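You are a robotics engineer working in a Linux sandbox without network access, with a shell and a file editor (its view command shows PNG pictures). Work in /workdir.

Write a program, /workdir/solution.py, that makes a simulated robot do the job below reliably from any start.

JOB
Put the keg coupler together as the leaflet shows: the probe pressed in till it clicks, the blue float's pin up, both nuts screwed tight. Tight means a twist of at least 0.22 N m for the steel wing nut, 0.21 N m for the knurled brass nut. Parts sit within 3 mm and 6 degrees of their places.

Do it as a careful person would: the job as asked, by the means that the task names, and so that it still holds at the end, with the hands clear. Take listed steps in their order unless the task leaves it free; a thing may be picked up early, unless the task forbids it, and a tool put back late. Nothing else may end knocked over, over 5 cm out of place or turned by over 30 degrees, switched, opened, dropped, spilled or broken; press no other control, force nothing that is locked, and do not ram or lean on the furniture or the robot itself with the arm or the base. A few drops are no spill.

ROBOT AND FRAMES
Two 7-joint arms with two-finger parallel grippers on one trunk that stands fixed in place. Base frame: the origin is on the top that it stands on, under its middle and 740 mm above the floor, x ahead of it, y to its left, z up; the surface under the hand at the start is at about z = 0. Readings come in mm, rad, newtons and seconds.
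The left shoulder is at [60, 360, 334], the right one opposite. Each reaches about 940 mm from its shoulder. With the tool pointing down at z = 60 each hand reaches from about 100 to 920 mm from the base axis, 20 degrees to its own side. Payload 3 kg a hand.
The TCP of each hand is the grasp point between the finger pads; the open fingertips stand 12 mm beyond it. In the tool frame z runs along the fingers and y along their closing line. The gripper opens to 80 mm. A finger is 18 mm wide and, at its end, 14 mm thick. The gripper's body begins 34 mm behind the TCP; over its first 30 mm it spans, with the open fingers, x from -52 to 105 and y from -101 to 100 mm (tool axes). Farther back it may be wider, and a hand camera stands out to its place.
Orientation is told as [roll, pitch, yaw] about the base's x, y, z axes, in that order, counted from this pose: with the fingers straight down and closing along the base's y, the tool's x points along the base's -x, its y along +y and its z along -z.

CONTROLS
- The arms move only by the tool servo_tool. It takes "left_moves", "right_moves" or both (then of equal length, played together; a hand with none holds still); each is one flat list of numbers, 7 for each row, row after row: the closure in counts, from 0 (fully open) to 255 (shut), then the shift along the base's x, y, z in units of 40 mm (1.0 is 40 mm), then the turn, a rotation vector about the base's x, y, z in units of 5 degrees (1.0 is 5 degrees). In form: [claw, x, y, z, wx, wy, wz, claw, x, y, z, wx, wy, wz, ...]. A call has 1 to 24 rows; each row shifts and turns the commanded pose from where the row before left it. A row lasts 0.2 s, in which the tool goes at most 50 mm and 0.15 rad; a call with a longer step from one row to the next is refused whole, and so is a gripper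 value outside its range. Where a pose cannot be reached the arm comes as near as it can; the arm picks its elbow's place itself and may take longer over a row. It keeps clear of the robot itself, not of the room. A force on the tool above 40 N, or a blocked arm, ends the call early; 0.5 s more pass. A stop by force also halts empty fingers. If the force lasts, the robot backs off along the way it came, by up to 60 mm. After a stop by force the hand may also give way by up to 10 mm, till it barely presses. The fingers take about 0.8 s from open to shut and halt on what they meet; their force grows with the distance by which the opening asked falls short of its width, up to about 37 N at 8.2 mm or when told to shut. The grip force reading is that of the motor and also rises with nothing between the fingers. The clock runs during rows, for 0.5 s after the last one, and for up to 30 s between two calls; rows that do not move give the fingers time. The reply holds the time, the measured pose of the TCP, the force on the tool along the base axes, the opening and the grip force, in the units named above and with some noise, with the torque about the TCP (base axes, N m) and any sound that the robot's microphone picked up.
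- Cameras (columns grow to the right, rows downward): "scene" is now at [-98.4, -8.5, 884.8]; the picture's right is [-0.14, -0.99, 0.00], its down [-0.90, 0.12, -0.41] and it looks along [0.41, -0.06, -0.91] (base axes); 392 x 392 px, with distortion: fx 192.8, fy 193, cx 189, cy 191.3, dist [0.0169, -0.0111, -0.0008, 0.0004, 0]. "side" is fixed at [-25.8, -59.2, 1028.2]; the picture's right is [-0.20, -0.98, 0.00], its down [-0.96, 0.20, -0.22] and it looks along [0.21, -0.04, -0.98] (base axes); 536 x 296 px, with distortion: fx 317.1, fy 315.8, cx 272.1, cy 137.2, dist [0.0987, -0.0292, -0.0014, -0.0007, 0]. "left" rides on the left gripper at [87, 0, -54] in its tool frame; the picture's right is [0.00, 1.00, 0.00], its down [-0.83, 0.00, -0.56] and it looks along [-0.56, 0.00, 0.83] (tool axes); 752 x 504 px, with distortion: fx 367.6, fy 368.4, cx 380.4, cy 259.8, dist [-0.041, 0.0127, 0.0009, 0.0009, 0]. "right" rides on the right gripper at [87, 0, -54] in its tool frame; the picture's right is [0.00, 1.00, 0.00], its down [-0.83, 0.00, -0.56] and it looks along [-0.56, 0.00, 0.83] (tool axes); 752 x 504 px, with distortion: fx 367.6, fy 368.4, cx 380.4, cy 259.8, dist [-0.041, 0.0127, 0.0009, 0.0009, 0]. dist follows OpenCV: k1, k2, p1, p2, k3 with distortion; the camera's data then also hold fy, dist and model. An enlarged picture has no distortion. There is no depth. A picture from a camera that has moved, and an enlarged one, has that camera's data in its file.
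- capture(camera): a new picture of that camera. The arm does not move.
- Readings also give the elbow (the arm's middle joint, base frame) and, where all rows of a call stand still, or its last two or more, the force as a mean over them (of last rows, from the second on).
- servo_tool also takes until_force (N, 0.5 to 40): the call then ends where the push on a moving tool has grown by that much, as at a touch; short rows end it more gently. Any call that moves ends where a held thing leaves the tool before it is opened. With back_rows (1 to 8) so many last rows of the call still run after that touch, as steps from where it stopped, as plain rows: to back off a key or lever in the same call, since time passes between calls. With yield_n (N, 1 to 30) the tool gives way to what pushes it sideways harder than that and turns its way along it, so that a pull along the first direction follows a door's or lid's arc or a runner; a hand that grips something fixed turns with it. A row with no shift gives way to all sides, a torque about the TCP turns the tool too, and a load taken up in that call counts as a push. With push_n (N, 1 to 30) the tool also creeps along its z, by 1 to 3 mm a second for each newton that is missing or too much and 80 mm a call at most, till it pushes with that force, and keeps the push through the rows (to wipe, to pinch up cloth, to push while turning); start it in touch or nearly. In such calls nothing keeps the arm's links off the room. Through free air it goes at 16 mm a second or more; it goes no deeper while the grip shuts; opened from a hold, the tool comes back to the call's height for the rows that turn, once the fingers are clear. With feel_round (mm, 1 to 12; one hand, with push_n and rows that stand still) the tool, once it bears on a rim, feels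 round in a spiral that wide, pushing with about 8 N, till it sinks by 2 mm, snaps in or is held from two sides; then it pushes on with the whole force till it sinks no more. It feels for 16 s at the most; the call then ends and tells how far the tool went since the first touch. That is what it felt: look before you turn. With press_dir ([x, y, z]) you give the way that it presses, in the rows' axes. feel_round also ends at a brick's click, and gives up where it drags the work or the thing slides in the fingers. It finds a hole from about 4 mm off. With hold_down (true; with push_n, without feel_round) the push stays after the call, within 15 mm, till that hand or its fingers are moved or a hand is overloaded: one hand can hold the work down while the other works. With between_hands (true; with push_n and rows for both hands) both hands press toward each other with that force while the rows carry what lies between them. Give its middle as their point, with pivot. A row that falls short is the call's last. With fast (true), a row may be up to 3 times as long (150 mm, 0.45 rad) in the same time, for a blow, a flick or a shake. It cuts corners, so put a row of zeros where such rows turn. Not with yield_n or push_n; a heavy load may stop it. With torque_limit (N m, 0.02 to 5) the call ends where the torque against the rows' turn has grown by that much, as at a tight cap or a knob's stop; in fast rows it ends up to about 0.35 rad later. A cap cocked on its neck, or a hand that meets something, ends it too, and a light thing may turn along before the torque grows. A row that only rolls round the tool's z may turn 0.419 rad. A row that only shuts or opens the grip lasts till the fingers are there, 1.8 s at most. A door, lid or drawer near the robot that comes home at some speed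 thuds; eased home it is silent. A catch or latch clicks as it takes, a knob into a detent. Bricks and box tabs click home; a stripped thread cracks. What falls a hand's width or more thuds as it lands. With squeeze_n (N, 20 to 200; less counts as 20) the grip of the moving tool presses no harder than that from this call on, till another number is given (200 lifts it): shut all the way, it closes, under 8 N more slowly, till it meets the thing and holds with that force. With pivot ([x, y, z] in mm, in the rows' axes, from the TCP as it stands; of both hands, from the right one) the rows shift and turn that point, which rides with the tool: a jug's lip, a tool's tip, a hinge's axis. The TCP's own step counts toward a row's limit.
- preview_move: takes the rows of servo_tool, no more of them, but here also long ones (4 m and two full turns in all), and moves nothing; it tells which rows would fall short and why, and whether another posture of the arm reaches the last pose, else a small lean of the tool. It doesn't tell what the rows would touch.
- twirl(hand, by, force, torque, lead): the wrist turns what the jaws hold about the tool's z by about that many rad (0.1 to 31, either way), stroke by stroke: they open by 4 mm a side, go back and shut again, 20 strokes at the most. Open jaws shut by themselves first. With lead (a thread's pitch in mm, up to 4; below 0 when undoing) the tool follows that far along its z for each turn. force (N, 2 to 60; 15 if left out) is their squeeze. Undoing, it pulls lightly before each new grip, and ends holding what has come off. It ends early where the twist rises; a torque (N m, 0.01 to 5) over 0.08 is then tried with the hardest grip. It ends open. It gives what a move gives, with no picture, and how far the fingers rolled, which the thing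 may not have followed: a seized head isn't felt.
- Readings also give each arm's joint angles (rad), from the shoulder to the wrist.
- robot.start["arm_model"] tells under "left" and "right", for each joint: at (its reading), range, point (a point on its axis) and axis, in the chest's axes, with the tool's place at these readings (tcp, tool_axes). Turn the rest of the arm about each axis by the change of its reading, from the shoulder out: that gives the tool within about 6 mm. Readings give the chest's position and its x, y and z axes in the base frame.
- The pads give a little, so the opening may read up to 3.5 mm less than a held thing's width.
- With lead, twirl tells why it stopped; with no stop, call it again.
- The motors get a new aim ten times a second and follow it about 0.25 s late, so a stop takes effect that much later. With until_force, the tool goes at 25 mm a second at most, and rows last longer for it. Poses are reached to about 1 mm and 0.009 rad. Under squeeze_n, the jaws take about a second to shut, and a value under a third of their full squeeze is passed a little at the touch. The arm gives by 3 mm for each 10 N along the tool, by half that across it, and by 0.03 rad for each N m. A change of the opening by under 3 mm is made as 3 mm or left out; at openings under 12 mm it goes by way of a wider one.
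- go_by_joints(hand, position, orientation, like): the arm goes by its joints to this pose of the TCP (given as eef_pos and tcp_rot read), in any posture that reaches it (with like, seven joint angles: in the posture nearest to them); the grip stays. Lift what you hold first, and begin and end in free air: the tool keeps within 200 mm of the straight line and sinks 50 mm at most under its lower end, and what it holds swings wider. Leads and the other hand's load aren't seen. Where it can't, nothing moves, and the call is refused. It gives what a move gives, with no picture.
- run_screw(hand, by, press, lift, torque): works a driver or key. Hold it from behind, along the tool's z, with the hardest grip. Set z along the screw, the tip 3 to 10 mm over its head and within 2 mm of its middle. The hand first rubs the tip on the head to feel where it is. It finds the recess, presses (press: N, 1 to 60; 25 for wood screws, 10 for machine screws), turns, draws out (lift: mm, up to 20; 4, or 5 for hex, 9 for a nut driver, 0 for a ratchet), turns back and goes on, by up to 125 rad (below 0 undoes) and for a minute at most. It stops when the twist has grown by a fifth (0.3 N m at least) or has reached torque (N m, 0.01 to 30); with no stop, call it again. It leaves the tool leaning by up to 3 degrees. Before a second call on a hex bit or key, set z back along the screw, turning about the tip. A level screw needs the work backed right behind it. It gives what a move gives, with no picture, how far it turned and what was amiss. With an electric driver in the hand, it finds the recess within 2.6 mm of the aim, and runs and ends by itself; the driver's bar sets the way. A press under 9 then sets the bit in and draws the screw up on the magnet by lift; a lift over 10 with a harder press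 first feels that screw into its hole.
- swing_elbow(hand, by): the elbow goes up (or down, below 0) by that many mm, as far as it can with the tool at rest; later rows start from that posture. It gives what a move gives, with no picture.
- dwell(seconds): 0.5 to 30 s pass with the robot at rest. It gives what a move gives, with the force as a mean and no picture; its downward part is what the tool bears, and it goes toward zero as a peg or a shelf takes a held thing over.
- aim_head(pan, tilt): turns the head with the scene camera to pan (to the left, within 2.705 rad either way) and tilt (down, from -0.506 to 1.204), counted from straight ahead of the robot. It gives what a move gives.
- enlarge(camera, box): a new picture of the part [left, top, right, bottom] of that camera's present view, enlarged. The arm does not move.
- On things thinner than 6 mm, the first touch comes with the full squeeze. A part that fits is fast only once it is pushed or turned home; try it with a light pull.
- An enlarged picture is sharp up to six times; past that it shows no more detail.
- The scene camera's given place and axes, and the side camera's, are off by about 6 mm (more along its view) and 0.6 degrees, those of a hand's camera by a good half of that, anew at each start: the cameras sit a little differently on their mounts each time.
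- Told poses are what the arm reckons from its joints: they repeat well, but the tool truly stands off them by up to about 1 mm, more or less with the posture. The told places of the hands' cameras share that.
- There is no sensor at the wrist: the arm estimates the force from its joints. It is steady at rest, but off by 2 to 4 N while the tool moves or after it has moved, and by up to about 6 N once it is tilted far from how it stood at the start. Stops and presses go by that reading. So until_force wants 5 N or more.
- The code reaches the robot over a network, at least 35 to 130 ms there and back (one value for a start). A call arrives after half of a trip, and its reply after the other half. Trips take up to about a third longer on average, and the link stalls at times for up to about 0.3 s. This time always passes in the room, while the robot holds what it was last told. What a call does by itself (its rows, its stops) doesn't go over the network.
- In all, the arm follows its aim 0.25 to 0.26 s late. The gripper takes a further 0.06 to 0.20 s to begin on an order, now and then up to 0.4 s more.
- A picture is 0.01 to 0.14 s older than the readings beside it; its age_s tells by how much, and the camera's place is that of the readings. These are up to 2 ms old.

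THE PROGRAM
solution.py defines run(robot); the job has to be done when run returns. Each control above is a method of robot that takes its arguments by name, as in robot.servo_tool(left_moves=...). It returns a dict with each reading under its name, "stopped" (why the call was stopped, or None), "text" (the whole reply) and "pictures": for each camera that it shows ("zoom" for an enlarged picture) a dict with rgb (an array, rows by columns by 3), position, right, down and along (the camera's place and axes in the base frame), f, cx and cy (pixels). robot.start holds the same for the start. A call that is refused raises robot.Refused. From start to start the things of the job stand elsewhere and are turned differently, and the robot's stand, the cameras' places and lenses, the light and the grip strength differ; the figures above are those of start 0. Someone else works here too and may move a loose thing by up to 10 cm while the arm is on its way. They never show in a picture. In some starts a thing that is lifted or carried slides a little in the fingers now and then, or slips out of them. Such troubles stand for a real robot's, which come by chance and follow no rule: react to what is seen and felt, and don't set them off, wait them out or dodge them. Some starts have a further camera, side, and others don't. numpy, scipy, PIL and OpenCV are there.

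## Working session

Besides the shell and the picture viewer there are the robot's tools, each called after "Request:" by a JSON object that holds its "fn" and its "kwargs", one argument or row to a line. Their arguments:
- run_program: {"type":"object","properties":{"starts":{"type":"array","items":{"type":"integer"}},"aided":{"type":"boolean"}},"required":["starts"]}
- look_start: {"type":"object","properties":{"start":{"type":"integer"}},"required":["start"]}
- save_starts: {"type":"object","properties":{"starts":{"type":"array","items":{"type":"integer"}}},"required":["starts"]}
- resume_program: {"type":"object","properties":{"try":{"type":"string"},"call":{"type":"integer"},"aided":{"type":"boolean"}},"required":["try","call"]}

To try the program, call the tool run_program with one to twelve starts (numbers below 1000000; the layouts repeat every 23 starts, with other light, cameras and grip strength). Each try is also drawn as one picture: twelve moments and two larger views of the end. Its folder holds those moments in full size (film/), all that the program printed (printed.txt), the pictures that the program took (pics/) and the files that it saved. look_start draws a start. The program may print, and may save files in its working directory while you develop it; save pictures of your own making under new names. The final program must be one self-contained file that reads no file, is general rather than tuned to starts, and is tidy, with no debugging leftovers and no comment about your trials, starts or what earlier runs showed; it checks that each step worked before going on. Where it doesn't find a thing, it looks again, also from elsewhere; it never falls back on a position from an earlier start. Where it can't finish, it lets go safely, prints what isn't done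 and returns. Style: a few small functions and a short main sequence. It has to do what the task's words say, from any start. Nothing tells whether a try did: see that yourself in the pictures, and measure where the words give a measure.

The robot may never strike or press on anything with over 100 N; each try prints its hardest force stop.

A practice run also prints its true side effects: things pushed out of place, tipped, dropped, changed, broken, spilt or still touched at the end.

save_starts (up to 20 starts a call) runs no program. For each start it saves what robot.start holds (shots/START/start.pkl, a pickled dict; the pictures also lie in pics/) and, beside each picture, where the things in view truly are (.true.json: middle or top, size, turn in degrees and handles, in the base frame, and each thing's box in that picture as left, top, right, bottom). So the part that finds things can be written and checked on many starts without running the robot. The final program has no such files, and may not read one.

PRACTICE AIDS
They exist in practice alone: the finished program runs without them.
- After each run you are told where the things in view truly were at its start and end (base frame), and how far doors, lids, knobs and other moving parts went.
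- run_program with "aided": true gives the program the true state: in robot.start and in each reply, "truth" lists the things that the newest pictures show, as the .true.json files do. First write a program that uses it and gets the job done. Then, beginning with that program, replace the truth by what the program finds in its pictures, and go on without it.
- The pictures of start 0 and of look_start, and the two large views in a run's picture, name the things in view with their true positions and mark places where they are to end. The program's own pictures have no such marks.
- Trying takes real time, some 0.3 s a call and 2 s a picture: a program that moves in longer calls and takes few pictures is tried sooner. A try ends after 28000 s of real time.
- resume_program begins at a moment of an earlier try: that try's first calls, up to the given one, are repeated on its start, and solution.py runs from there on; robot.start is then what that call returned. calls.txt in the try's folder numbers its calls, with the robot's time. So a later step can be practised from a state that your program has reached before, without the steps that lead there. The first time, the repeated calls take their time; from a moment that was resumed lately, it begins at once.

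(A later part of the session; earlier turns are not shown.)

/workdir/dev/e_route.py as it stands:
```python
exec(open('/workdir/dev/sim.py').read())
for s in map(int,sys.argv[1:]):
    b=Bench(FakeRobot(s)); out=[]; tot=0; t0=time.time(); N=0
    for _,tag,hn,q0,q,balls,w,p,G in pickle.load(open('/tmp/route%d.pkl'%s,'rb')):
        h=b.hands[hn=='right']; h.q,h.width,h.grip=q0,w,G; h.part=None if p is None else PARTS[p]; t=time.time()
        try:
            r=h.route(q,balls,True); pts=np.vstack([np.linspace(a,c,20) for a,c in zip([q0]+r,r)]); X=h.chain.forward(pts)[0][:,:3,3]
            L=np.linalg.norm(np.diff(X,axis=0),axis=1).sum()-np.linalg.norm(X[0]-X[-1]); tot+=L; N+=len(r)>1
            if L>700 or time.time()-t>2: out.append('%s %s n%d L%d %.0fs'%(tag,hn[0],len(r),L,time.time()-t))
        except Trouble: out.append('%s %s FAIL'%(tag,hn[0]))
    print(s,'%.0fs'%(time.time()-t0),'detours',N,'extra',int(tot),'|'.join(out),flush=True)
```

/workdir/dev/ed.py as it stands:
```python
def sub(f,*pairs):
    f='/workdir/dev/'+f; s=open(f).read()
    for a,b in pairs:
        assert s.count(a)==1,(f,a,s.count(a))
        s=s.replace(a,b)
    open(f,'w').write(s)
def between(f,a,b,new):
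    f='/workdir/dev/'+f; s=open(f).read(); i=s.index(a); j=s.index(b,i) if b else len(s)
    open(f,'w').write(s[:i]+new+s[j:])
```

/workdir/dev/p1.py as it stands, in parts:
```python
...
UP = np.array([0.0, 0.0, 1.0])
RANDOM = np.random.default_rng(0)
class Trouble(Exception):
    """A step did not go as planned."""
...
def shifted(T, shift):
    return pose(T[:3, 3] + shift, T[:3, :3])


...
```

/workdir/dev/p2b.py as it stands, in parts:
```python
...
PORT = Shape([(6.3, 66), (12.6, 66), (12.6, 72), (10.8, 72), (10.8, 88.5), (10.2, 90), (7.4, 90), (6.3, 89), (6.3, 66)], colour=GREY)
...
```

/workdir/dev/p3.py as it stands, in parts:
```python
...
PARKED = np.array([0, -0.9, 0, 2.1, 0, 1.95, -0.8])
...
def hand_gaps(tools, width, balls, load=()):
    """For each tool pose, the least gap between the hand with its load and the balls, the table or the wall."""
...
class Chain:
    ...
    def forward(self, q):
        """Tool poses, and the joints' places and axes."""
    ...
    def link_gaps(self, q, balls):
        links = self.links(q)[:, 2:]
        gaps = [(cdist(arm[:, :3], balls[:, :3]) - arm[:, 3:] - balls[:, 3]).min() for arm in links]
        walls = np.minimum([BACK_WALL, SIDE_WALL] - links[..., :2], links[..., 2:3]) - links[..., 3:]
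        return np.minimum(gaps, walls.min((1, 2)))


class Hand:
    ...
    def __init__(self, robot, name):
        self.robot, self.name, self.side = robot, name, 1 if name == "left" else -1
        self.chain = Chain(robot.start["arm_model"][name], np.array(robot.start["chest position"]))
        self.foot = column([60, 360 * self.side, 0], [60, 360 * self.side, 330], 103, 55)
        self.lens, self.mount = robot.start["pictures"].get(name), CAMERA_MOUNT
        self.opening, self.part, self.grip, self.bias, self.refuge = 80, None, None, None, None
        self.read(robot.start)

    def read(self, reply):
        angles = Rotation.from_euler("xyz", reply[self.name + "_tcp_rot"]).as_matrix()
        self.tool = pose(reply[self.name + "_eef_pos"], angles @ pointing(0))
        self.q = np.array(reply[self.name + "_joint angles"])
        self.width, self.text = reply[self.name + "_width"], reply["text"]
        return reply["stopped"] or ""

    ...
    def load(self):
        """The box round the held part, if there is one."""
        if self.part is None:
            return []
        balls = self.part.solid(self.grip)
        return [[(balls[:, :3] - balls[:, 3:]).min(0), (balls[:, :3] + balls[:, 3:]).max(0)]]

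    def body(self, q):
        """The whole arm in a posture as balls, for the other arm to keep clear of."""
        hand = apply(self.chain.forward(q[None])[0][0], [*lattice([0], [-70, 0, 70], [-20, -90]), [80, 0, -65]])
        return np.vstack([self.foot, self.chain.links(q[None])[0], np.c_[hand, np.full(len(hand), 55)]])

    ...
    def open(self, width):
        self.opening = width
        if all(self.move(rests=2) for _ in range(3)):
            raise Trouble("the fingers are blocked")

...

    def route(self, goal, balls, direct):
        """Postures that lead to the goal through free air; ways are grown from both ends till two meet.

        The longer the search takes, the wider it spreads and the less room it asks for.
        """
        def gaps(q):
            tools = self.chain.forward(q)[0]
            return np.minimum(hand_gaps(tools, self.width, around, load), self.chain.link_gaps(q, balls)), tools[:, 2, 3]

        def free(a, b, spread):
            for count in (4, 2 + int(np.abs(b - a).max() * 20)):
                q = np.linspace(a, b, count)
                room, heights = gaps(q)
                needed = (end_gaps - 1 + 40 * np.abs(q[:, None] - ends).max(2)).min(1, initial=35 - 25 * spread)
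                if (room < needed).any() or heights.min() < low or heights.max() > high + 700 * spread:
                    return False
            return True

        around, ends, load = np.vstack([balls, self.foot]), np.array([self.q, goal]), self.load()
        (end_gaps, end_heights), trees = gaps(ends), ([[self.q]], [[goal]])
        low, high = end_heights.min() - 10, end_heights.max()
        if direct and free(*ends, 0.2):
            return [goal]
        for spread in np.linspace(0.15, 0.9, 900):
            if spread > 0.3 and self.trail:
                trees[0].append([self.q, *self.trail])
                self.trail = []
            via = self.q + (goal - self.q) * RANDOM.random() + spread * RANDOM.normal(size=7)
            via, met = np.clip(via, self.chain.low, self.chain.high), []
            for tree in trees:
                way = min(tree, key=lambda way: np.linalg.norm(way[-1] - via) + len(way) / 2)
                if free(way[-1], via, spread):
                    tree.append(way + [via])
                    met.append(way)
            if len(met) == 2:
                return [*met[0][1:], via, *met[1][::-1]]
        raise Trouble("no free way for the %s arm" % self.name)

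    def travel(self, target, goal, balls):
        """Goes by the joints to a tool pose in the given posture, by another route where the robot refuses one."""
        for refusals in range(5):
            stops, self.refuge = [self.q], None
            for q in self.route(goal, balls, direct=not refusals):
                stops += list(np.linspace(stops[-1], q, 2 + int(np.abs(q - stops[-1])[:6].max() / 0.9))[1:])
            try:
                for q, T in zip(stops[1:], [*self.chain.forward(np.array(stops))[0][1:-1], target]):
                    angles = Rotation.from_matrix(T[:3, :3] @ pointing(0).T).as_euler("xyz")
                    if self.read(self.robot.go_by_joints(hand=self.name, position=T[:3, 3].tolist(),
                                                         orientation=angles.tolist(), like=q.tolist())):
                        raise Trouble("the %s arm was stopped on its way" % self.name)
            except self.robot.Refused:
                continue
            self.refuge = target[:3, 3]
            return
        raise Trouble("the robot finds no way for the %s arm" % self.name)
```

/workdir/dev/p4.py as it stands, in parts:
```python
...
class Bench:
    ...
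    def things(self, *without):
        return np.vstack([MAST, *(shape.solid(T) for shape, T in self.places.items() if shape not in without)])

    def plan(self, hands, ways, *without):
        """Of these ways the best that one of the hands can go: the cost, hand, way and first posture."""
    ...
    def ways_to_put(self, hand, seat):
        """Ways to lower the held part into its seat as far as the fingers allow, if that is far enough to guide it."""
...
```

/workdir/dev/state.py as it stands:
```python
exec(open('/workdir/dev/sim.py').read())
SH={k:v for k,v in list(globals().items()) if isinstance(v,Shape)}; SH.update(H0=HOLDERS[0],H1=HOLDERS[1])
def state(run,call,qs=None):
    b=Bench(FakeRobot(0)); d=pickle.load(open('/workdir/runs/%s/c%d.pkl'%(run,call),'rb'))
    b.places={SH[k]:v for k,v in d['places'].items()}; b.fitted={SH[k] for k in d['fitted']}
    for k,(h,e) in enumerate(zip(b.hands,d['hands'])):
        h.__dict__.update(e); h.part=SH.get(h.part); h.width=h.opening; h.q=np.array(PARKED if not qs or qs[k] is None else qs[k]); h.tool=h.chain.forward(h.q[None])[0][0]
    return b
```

```bash
cd /workdir/dev; cat > /tmp/e.py <<'EOF'
exec(open('/workdir/dev/ed.py').read())
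sub('p3.py',
("""        for spread in np.linspace(0.15, 0.9, 900):
            if spread > 0.3 and self.trail:
                trees[0].append([self.q, *self.trail])
                self.trail = []
""","""        for q in self.trail[::-1]:
            if free(trees[0][-1][-1], q, 1):
                trees[0].append(trees[0][-1] + [q])
        for spread in np.linspace(0.15, 0.9, 900):
"""),
("""        self.opening, self.part, self.grip, self.bias, self.refuge = 80, None, None, None, None
""","""        self.opening, self.part, self.grip, self.bias, self.refuge, self.trail = 80, None, None, None, None, []
"""),
("""            self.refuge = target[:3, 3]
""","""            self.refuge, self.trail = target[:3, 3], stops[:-1]
"""),
("""        The longer the search takes, the wider it spreads and the less room it asks for.
""","""        The way back along the last route is one of them. The longer the search takes, the wider it spreads and the
        less room it asks for.
"""),
)
EOF
python3 /tmp/e.py; cat > /tmp/s.py <<'EOF'
exec(open('/workdir/dev/state.py').read())
b=state('036_start126',626,[None,[0.4,-0.22,1.92,2.93,2.26,0.03,-1.39]]); h=b.hands[1]
go=pickle.load(open('/workdir/runs/036_start126/log.pkl','rb'))['go']
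for g in go[-14:]: print(np.round(g[0],2),np.round(g[1],2),np.round(g[2],2))
h.trail=[np.array(g[0]) for g in go[-7:]]
balls=np.vstack([b.things(),b.hands[0].body(PARKED)])
for k in range(6):
    t=time.time()
    try: r=h.route(b.plan([h],b.ways_to_put(h,shifted(b.places[PORT],75*UP)))[3],balls,True); print(len(r),time.time()-t,h.chain.forward(np.array(r))[0][:,:3,3].round().tolist())
    except Trouble: print('fail',time.time()-t)
EOF
OMP_NUM_THREADS=1 python3 /tmp/s.py; sed -n 235,256p ../runs/036_start126/notes.txt | cut -c1-200; cat sim.py
```

```text
[ 1.4  -0.8   1.27  2.2   2.38 -0.2  -0.37] [ 1.3  -0.56  1.86  2.29  2.67 -0.06 -0.9 ] [ 1.3  -0.57  1.87  2.3   2.59 -0.05 -0.79]
[ 1.3  -0.57  1.87  2.3   2.59 -0.05 -0.79] [ 0.84 -0.41  1.9   2.62  2.45  0.01 -1.11] [ 0.85 -0.41  1.9   2.62  2.44  0.02 -1.1 ]
[ 0.85 -0.41  1.9   2.62  2.44  0.02 -1.1 ] [ 0.39 -0.27  1.95  2.94  2.22  0.08 -1.33] [ 0.37 -0.26  1.96  2.93  2.26  0.07 -1.38]
[ 0.4  -0.22  1.92  2.93  2.26  0.03 -1.39] [ 0.88 -0.47  1.38  2.89  2.48 -0.15 -1.75] [ 0.88 -0.47  1.38  2.89  2.5  -0.14 -1.78]
[ 0.88 -0.47  1.38  2.89  2.5  -0.14 -1.78] [ 1.36 -0.72  0.84  2.86  2.7  -0.32 -2.11] [ 1.39 -0.7   0.85  2.87  2.61 -0.34 -2.  ]
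[ 1.39 -0.7   0.85  2.87  2.61 -0.34 -2.  ] [ 1.06 -0.27  0.45  2.94  2.03 -0.18 -1.87] [ 1.03 -0.26  0.47  2.94  2.04 -0.17 -1.88]
[ 1.03 -0.26  0.47  2.94  2.04 -0.17 -1.88] [ 0.82  0.25  0.45  2.41  2.27  0.35 -1.75] [ 0.86  0.24  0.42  2.41  2.26  0.36 -1.74]
[ 0.86  0.24  0.42  2.41  2.26  0.36 -1.74] [ 1.49  0.41 -0.24  2.1   1.87  0.46 -2.05] [ 1.45  0.41 -0.2   2.1   1.86  0.45 -2.06]
[ 1.45  0.41 -0.2   2.1   1.86  0.45 -2.06] [ 1.4   0.57 -0.34  1.94  1.33  0.64 -2.06] [ 1.36  0.56 -0.3   1.94  1.31  0.62 -2.05]
[ 1.36  0.56 -0.3   1.94  1.31  0.62 -2.05] [ 1.31  0.73 -0.44  1.78  0.8   0.82 -2.07] [ 1.25  0.72 -0.38  1.79  0.74  0.8  -2.04]
[ 1.24  0.71 -0.37  1.79  0.74  0.79 -2.04] [ 1.05  0.32 -0.03  1.72  0.64  0.97 -1.48] [ 1.02  0.32  0.02  1.73  0.62  0.96 -1.46]
[ 1.02  0.32  0.02  1.73  0.62  0.96 -1.46] [ 0.74 -0.41  0.04  1.93  0.4   1.4  -1.43] [ 0.76 -0.41  0.03  1.93  0.39  1.4  -1.42]
[ 0.76 -0.41  0.03  1.93  0.39  1.4  -1.42] [ 0.21 -0.64 -0.11  2.    0.14  1.54 -1.32] [ 0.23 -0.64 -0.12  2.    0.13  1.54 -1.31]
[ 0.23 -0.64 -0.12  2.    0.13  1.54 -1.31] [ 0.   -0.9   0.    2.1   0.    1.95 -0.8 ] [ 0.02 -0.9  -0.    2.1  -0.    1.95 -0.79]
7 15.271931886672974 [[-217.0, -229.0, 157.0], [8.0, -79.0, 189.0], [231.0, -155.0, 128.0], [312.0, -168.0, 256.0], [439.0, -52.0, 300.0], [397.0, -215.0, 289.0], [333.0, -120.0, 152.0]]
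fail 15.875924348831177
5 14.240099668502808 [[-233.0, -108.0, 348.0], [-172.0, -144.0, 356.0], [358.0, -245.0, 108.0], [509.0, -88.0, 479.0], [333.0, -120.0, 152.0]]
fail 10.403610229492188
fail 10.8368661403656
3 8.756256818771362 [[391.0, -181.0, 189.0], [440.0, -76.0, 327.0], [333.0, -120.0, 152.0]]
[150 c542] REFUSED go_by_joints travel<go<approach it found no way there; nothing moved right [ -10.36 -127.94   70.14] [ 0.55 -0.47  2.06  2.94  2.31  0.09 -0.81] from [ 0.02 -0.9  -0.01  2.1  -0.01 
[150 c543] REFUSED go_by_joints travel<go<approach it found no way there; nothing moved right [ -10.36 -127.94   70.14] [ 0.55 -0.47  2.06  2.94  2.31  0.09 -0.81] from [ 0.02 -0.9  -0.01  2.1  -0.01 
[150 c543] TROUBLE the robot finds no way for the right arm
[150 c543] RETRY mount VALVE t 927.3
[150 c546] POSTURE off 0.5 travel<go<park
[150 c550] POSTURE off 1.46 travel<go<park
[150 c551] POSTURE off 1.81 travel<go<park
[152 c563] sits fit VALVE.crown [ 330.4 -112.    72.5][0.03 0.1  0.99] d[ 0.8  0.9 -1.9] v2 0.01 p0.00 err[335.7   1.9  76.5] tilt66
[152 c563] NOT SEATED VALVE
[157 c575] find_part loc VALVE [   2.2 -109.2   -0.6][0. 0. 1.] d[-0.  -4.8 -0. ] v1 0.18 p0.72 err[7.2 3.8 3.4] tilt66
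[157 c575] find_part loc VALVE [  -3.7 -108.7   20. ][ 0.  0. -1.] d[-6.  -4.3 -0. ] v1 0.24 p0.67 err[1.3 4.3 4. ] tilt66
[157 c575] find_part loc VALVE [  -7.1 -121.8    2.3][0.36 0.84 0.41] d[-5.8 -9.  -0.1] v1 0.72 p0.68 err[ 1.5 -0.5  0.4] tilt66
[157 c575] plan take R 20.45 [  -2.  -110.    17.9][ 0.14  0.31 -0.94] w 33.0 t 0.0
[157 c577] TROUBLE no free way for the right arm
[157 c577] RETRY mount VALVE t 1008.0
[159 c589] sits fit VALVE.crown [ 329.4 -112.    72. ][0.08 0.08 0.99] d[ 0.4  0.3 -2.9] v2 0.01 p0.00 err[335.2   1.8  76. ] tilt66
[159 c589] NOT SEATED VALVE
[164 c601] find_part loc VALVE [   3.9 -105.6   -0.1][0. 0. 1.] d[ 4.1 -0.6  0. ] v1 0.14 p0.58 err[8.9 7.4 3.9] tilt66
[164 c601] find_part loc VALVE [  -2.8 -108.9   20. ][ 0.  0. -1.] d[-2.6 -3.9  0. ] v1 0.23 p0.69 err[2.2 4.1 4. ] tilt66
[164 c601] find_part loc VALVE [  -7.6 -121.7    2.3][0.36 0.84 0.41] d[-3.7 -8.4 -0.2] v1 0.72 p0.70 err[ 1.  -0.3  0.3] tilt66
[164 c601] plan take R 22.17 [  -1.2 -107.    19.1][ 0.02  0.23 -0.97] w 35.02 t 18.03
[164 c604] REFUSED go_by_joints travel<go<approach it found no way there; nothing moved right [ 162.85 -348.6   677.55] [ 1.16 -1.06 -0.16  1.83 -0.19  2.39  0.66] from [ 0.02 -0.9  -0.01  2.1  -0.   
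# offline stand-in robot for planning tests
exec(open('/workdir/dev/base.py').read()); exec(open('/workdir/dev/p4.py').read())
PO=pickle.load(open('/workdir/data/poses.pkl','rb'))
class FakeRobot:
    def __init__(s,k):
        import os
        s.start=pickle.load(open(f'/workdir/shots/{k}/start.pkl','rb'))
def bench(s):
    b=Bench(FakeRobot(s)); pl=pickle.load(open(f'/workdir/data/places{s}.pkl','rb')); tr=load(s)['truth']
    t=tr['leaflet']
    b.places={COUPLER:pl['coupler'],POST:pl['post'],LEAFLET:pose([*t['centre'][:2],0],turn(UP,t['yaw']+90)),HOLDERS[0]:pl['h0'],HOLDERS[1]:pl['h1']}
    for p,n in zip(PARTS,['steel probe','blue check float','black seal','steel hose tail','steel wing nut','red gas valve','brass hose tail','knurled brass nut']):
        t=tr[n]; T=PO.get((s,n),pl.get(n))
        if T is None or abs(T[2,2])>0.95:
            T=pose(t['centre'],turn(UP,t['yaw']+90*(p is WING_NUT))@turn([1,0,0],180*(t['tilt']>120)))@pose(-(10 if p is WING_NUT else p.length/2)*UP)
        b.places[p]=T
    return b
```

```bash
cd /workdir/dev; cat > /tmp/s.py <<'EOF'
exec(open('/workdir/dev/state.py').read())
b=state('036_start126',626,[None,[0.4,-0.22,1.92,2.93,2.26,0.03,-1.39]]); h=b.hands[1]
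go=pickle.load(open('/workdir/runs/036_start126/log.pkl','rb'))['go']
n=len(go)-11
h.trail=[np.array(g[0]) for g in go[n-9:n]]
print(h.chain.forward(np.array(h.trail))[0][:,:3,3].round())
balls=np.vstack([b.things(),b.hands[0].body(PARKED)])
for k in range(6):
    t=time.time()
    try: r=h.route(b.plan([h],b.ways_to_put(h,shifted(b.places[PORT],75*UP)))[3],balls,True); print(len(r),time.time()-t,h.chain.forward(np.array(r))[0][:,:3,3].round().tolist())
    except Trouble: print('fail',time.time()-t)
EOF
OMP_NUM_THREADS=1 python3 /tmp/s.py; grep -n "" ../runs/036_start126/notes.txt | grep -v find_part | sed -n 150,200p | cut -c1-200
```

```text
[[ 192.  -36.  648.]
 [ -22.  -39.  734.]
 [  -8. -143.  937.]
 [ 116. -260.  989.]
 [ 157. -307.  909.]
 [-181. -124.  790.]
 [-393.  -96.  490.]
 [-444. -268.  214.]
 [-229.  -97.  131.]]
7 14.812198162078857 [[-217.0, -229.0, 157.0], [8.0, -79.0, 189.0], [231.0, -155.0, 128.0], [312.0, -168.0, 256.0], [439.0, -52.0, 300.0], [397.0, -215.0, 289.0], [333.0, -120.0, 152.0]]
fail 15.137615442276001
5 12.764731407165527 [[-233.0, -108.0, 348.0], [-172.0, -144.0, 356.0], [358.0, -245.0, 108.0], [509.0, -88.0, 479.0], [333.0, -120.0, 152.0]]
fail 10.859707117080688
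fail 9.777165651321411
3 8.434941530227661 [[391.0, -181.0, 189.0], [440.0, -76.0, 327.0], [333.0, -120.0, 152.0]]
```

```bash
cd /workdir/dev; cat >> /tmp/s.py <<'EOF'
EOF
cat > /tmp/s2.py <<'EOF'
exec(open('/workdir/dev/state.py').read())
b=state('036_start126',626,[None,[0.4,-0.22,1.92,2.93,2.26,0.03,-1.39]]); h=b.hands[1]
go=pickle.load(open('/workdir/runs/036_start126/log.pkl','rb'))['go']
n=len(go)-11
tr=[np.array(g[0]) for g in go[n-9:n]]+[h.q]
balls=np.vstack([b.things(),b.hands[0].body(PARKED)])
for a,c in zip(tr[::-1],tr[-2::-1]):
    q=np.linspace(a,c,12); T=h.chain.forward(q)[0]
    print(a.round(2),hand_gaps(T,h.width,np.vstack([balls,h.foot]),h.load()).round(),h.chain.link_gaps(q,balls).round(),T[:,2,3].round())
EOF
OMP_NUM_THREADS=1 python3 /tmp/s2.py; cat ../runs/036_start126/notes.txt | grep -v "find_part" | grep -n "" | sed -n '/mount VALVE/,$p' | head -40 | cut -c1-200
```

```text
[ 0.4  -0.22  1.92  2.93  2.26  0.03 -1.39] [25. 30. 35. 41. 41. 42. 48. 57. 60. 60. 60. 60.] [ 49.  55.  59.  57.  59.  65.  73.  83.  97. 112. 128. 146.] [ 77.  81.  85.  89.  94.  99. 103. 109. 114. 120. 125. 131.]
[ 0.85 -0.41  1.9   2.62  2.44  0.02 -1.1 ] [60. 60. 60. 60. 60. 60. 60. 60. 60. 60. 60. 60.] [146. 164. 178. 184. 189. 195. 201. 207. 214. 220. 226. 232.] [131. 138. 145. 152. 159. 167. 174. 182. 190. 198. 206. 214.]
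[ 1.3  -0.57  1.87  2.3   2.59 -0.05 -0.79] [60. 60. 60. 60. 60. 60. 60. 60. 60. 60. 60. 60.] [232. 249. 266. 285. 305. 310. 297. 283. 268. 254. 239. 224.] [214. 233. 254. 276. 300. 324. 350. 377. 404. 432. 461. 490.]
[ 1.4  -0.8   1.27  2.2   2.38 -0.2  -0.37] [60. 60. 60. 60. 60. 60. 60. 60. 60. 60. 60. 60.] [224. 209. 194. 180. 167. 155. 145. 137. 132. 132. 135. 143.] [490. 520. 550. 579. 608. 637. 665. 692. 718. 744. 767. 790.]
[ 1.49 -1.05  0.63  2.02  2.53 -0.33 -0.33] [60. 60. 60. 60. 60. 60. 60. 60. 60. 60. 60. 60.] [143. 155. 171. 191. 213. 238. 265. 293. 322. 320. 316. 312.] [790. 811. 831. 848. 864. 878. 889. 898. 904. 908. 910. 909.]
[ 1.6  -1.3   0.    1.87  2.53 -0.48 -0.13] [60. 60. 60. 60. 60. 60. 60. 60. 60. 60. 60. 60.] [312. 313. 315. 316. 318. 319. 321. 322. 323. 325. 326. 328.] [909. 918. 926. 935. 944. 952. 960. 967. 974. 980. 985. 989.]
[ 1.54 -1.22  0.05  1.98  1.84 -0.02  0.06] [60. 60. 60. 60. 60. 60. 60. 60. 60. 60. 60. 60.] [328. 329. 324. 318. 313. 308. 303. 292. 279. 265. 251. 237.] [989. 992. 994. 994. 992. 989. 985. 978. 970. 961. 949. 937.]
[ 1.46 -1.14  0.12  2.12  1.1   0.48  0.31] [60. 60. 60. 60. 60. 60. 60. 60. 60. 60. 56. 45.] [237. 222. 209. 195. 182. 170. 158. 147. 137. 128. 120. 113.] [937. 923. 907. 891. 873. 854. 835. 815. 795. 774. 754. 734.]
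[ 1.43 -1.05  0.18  2.25  0.31  0.95  0.59] [45. 47. 58. 60. 60. 60. 60. 60. 60. 60. 60. 60.] [113. 118. 125. 135. 146. 159. 174. 179. 183. 190. 198. 208.] [734. 726. 718. 711. 703. 695. 687. 679. 671. 663. 655. 648.]
57:[114 c415] STEP mount VALVE t 698.7
58:[114 c417] plan take L 3.17 [180.2  -0.2  27.4][ 0.  0. -1.] w 33.0 t 0.0
59:[116 c425] take loc VALVE [179.1  -1.2   1. ][0. 0. 1.] d[-1.2 -1.   0.1] v2 0.71 p0.93 err[ 0.1 -1.2  1. ] tilt0
60:[117 c432] grip VALVE L [ 0.5  0.  27.5][-0. -0. -1.] d[ 0.9 -0.2  1.5] bias 0 w 16.9 [0.4, 0.4] err[ 0.9 -0.9  1.7] tilt0
61:[117 c432] plan put L 4.41 [ 330.3 -111.5  105.5][-0. -0. -1.] w 26.9 t 0
62:[117 c433] EVENT travel<go<approach heard: thud
63:[119 c439] check_base fit PORT [ 330.1 -111.6    1.2][0.   0.01 1.  ] d[ 0.1 -0.   1.2] v2 0.58 p0.88 
64:[120 c440] TROUBLE it is not properly in the fingers
65:[120 c440] grip VALVE L [ 0.5  0.  27.5][-0. -0. -1.] d[0. 0. 0.] bias 0 w 16.6 [0.01, 0.02] err[329.5   7.7 134. ] tilt66
66:[120 c440] RETRY mount VALVE t 734.8
67:[120 c441] plan lay L 2.33 [380.2 179.6  28. ][ 0.  0. -1.] w 30.6 t 0
68:[122 c457] sits fit VALVE.crown [ 333.1 -111.5   76. ][0.09 0.09 0.99] d[2.5 0.1 1.1] v2 0.01 p0.00 err[333.    8.4  79.9] tilt66
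69:[122 c457] NOT SEATED VALVE
70:[127 c469] plan take L 29.0 [  15.8 -119.9   15.3][-0.74  0.24 -0.63] w 41.51 t -31.02
71:[128 c475] take loc VALVE [  -6.7 -121.8    2.6][0.89 0.21 0.41] d[-0.  -0.5 -0.3] v1 0.66 p0.62 err[ 1.2 -0.7  0.7] tilt66
72:[129 c482] TROUBLE it is not properly in the fingers
73:[129 c482] grip VALVE L [ 5.4  0.  25.4][-0.26  0.   -0.97] d[0. 0. 0.] bias 0 w 16.6 [0.01, 0.04] err[ 48.3 -16.4  40.4] tilt66
74:[129 c482] RETRY mount VALVE t 808.0
75:[129 c484] plan lay L 1.7 [381.3 179.5  26.4][-0.24  0.09 -0.97] w 30.6 t 0
76:[130 c501] sits fit VALVE.crown [ 332.  -116.2   80.7][ 0.09 -0.1   0.99] d[ 2.3 -4.8  5.5] v1 0.02 p0.00 err[337.9  -4.2  84.6] tilt66
77:[130 c501] NOT SEATED VALVE
78:[150 c532] plan take R 16.45 [  -2.9 -110.7   18.5][ 0.14  0.31 -0.94] w 33.0 t 0.0
79:[150 c539] REFUSED go_by_joints travel<go<approach it found no way there; nothing moved right [ -10.36 -127.94   70.14] [ 0.55 -0.47  2.06  2.94  2.31  0.09 -0.81] from [ 0.02 -0.9  -0.01  2.1  -0.
80:[150 c540] REFUSED go_by_joints travel<go<approach it found no way there; nothing moved right [ -10.36 -127.94   70.14] [ 0.55 -0.47  2.06  2.94  2.31  0.09 -0.81] from [ 0.02 -0.9  -0.01  2.1  -0.
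81:[150 c541] REFUSED go_by_joints travel<go<approach it found no way there; nothing moved right [ -10.36 -127.94   70.14] [ 0.55 -0.47  2.06  2.94  2.31  0.09 -0.81] from [ 0.02 -0.9  -0.01  2.1  -0.
82:[150 c542] REFUSED go_by_joints travel<go<approach it found no way there; nothing moved right [ -10.36 -127.94   70.14] [ 0.55 -0.47  2.06  2.94  2.31  0.09 -0.81] from [ 0.02 -0.9  -0.01  2.1  -0.
83:[150 c543] REFUSED go_by_joints travel<go<approach it found no way there; nothing moved right [ -10.36 -127.94   70.14] [ 0.55 -0.47  2.06  2.94  2.31  0.09 -0.81] from [ 0.02 -0.9  -0.01  2.1  -0.
84:[150 c543] TROUBLE the robot finds no way for the right arm
85:[150 c543] RETRY mount VALVE t 927.3
86:[150 c546] POSTURE off 0.5 travel<go<park
87:[150 c550] POSTURE off 1.46 travel<go<park
88:[150 c551] POSTURE off 1.81 travel<go<park
89:[152 c563] sits fit VALVE.crown [ 330.4 -112.    72.5][0.03 0.1  0.99] d[ 0.8  0.9 -1.9] v2 0.01 p0.00 err[335.7   1.9  76.5] tilt66
90:[152 c563] NOT SEATED VALVE
91:[157 c575] plan take R 20.45 [  -2.  -110.    17.9][ 0.14  0.31 -0.94] w 33.0 t 0.0
92:[157 c577] TROUBLE no free way for the right arm
93:[157 c577] RETRY mount VALVE t 1008.0
94:[159 c589] sits fit VALVE.crown [ 329.4 -112.    72. ][0.08 0.08 0.99] d[ 0.4  0.3 -2.9] v2 0.01 p0.00 err[335.2   1.8  76. ] tilt66
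95:[159 c589] NOT SEATED VALVE
96:[164 c601] plan take R 22.17 [  -1.2 -107.    19.1][ 0.02  0.23 -0.97] w 35.02 t 18.03
```

```bash
cd /workdir/dev; cat > /tmp/e.py <<'EOF'
exec(open('/workdir/dev/ed.py').read())
sub('p3.py',
("""        for q in self.trail[::-1]:
            if free(trees[0][-1][-1], q, 1):
                trees[0].append(trees[0][-1] + [q])
""",""),
("""    def route(self, goal, balls, direct):""","""    def route(self, start, goal, balls, direct):"""),
("""        The way back along the last route is one of them. The longer the search takes, the wider it spreads and the
        less room it asks for.
""","""        The longer the search takes, the wider it spreads and the less room it asks for. The last resort is to go back
        along the previous route first.
"""),
("np.array([self.q, goal]), self.load()","np.array([start, goal]), self.load()"),
("([[self.q]], [[goal]])","([[start]], [[goal]])"),
("via = self.q + (goal - self.q) * RANDOM","via = start + (goal - start) * RANDOM"),
("""        raise Trouble("no free way for""","""        if start is self.q and self.trail and all(free(a, b, 1.3) for a, b in zip([start, *self.trail], self.trail)):
            return self.trail + self.route(self.trail[-1], goal, balls, direct)
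        raise Trouble("no free way for"""),
("self.route(goal, balls, direct=not refusals)","self.route(self.q, goal, balls, direct=not refusals)"),
("stops[:-1]\n","stops[-2::-1]\n"),
)
sub('e_route.py',("h.route(q,","h.route(h.q,q,"))
EOF
python3 /tmp/e.py; sed -i 's/h.route(b.plan/h.route(h.q,b.plan/; s/go\[n-9:n\]\]/go[n-9:n]][::-1]/' /tmp/s.py; OMP_NUM_THREADS=1 python3 /tmp/s.py; grep -n "\.route(" *.py
```

```text
[[-229.  -97.  131.]
 [-444. -268.  214.]
 [-393.  -96.  490.]
 [-181. -124.  790.]
 [ 157. -307.  909.]
 [ 116. -260.  989.]
 [  -8. -143.  937.]
 [ -22.  -39.  734.]
 [ 192.  -36.  648.]]
7 12.485820770263672 [[-217.0, -229.0, 157.0], [8.0, -79.0, 189.0], [231.0, -155.0, 128.0], [312.0, -168.0, 256.0], [439.0, -52.0, 300.0], [397.0, -215.0, 289.0], [333.0, -120.0, 152.0]]
13 16.421865224838257 [[-229.0, -97.0, 131.0], [-444.0, -268.0, 214.0], [-393.0, -96.0, 490.0], [-181.0, -124.0, 790.0], [157.0, -307.0, 909.0], [116.0, -260.0, 989.0], [-8.0, -143.0, 937.0], [-22.0, -39.0, 734.0], [192.0, -36.0, 648.0], [261.0, -129.0, 250.0], [354.0, -344.0, 146.0], [300.0, -141.0, 171.0], [333.0, -120.0, 152.0]]
5 10.711068630218506 [[-188.0, -138.0, 285.0], [84.0, -75.0, 207.0], [637.0, -383.0, 616.0], [363.0, -444.0, 418.0], [333.0, -120.0, 152.0]]
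12 19.13997721672058 [[-229.0, -97.0, 131.0], [-444.0, -268.0, 214.0], [-393.0, -96.0, 490.0], [-181.0, -124.0, 790.0], [157.0, -307.0, 909.0], [116.0, -260.0, 989.0], [-8.0, -143.0, 937.0], [-22.0, -39.0, 734.0], [192.0, -36.0, 648.0], [483.0, -209.0, 350.0], [258.0, -243.0, 188.0], [333.0, -120.0, 152.0]]
14 13.639212369918823 [[-229.0, -97.0, 131.0], [-444.0, -268.0, 214.0], [-393.0, -96.0, 490.0], [-181.0, -124.0, 790.0], [157.0, -307.0, 909.0], [116.0, -260.0, 989.0], [-8.0, -143.0, 937.0], [-22.0, -39.0, 734.0], [192.0, -36.0, 648.0], [233.0, -28.0, 419.0], [235.0, -25.0, 517.0], [330.0, -58.0, 245.0], [407.0, -122.0, 306.0], [333.0, -120.0, 152.0]]
4 13.344653844833374 [[238.0, -82.0, 302.0], [269.0, -28.0, 377.0], [357.0, -135.0, 224.0], [333.0, -120.0, 152.0]]
e_route.py:7:            r=h.route(h.q,q,balls,True); pts=np.vstack([np.linspace(a,c,20) for a,c in zip([q0]+r,r)]); X=h.chain.forward(pts)[0][:,:3,3]
p3.py:237:            return self.trail + self.route(self.trail[-1], goal, balls, direct)
p3.py:244:            for q in self.route(self.q, goal, balls, direct=not refusals):
p3_old.py:166:        for q in self.route(goal, balls):
```

```bash
cd /workdir/dev; ./par e_route.py | cut -c1-200; ./mk x_log.py
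```

```text
0 16s detours 24 extra 5610 look nut l n3 L195 2s|take valve l n4 L466 2s|put valve l n3 L326 5s
1 16s detours 22 extra 4781 look probe l n3 L271 3s|look nut l n3 L218 3s
2 15s detours 21 extra 4151 put probe l n3 L344 5s
3 14s detours 22 extra 4632 park l n4 L607 6s
4 6s detours 17 extra 3378 
5 11s detours 15 extra 3124 put probe l n5 L946 1s|take nut l n2 L127 4s
6 20s detours 24 extra 5951 put probe l n4 L885 9s
7 14s detours 20 extra 4246 look nut l n3 L320 3s|take valve l n4 L814 7s
8 27s detours 20 extra 4484 take nut l n2 L716 7s|park l n3 L319 6s|put valve r n2 L222 4s
9 7s detours 20 extra 3647 put valve r n3 L493 2s
10 12s detours 19 extra 3703 put probe l n3 L544 2s|park l n4 L248 2s
11 10s detours 24 extra 4869 look float l n3 L463 4s
12 7s detours 20 extra 3725 
13 6s detours 15 extra 3515 
14 9s detours 21 extra 3759 
15 8s detours 21 extra 4457 
16 8s detours 23 extra 4438 look nut l n4 L371 2s
17 4s detours 22 extra 3130 
18 6s detours 22 extra 4215 
19 13s detours 23 extra 3709 take nut l n2 L180 3s|put nut l n2 L89 2s
20 11s detours 24 extra 4769 put probe l n4 L732 4s
21 11s detours 21 extra 4538 put probe r n4 L656 3s
22 8s detours 19 extra 4444 put probe r n4 L864 4s
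```

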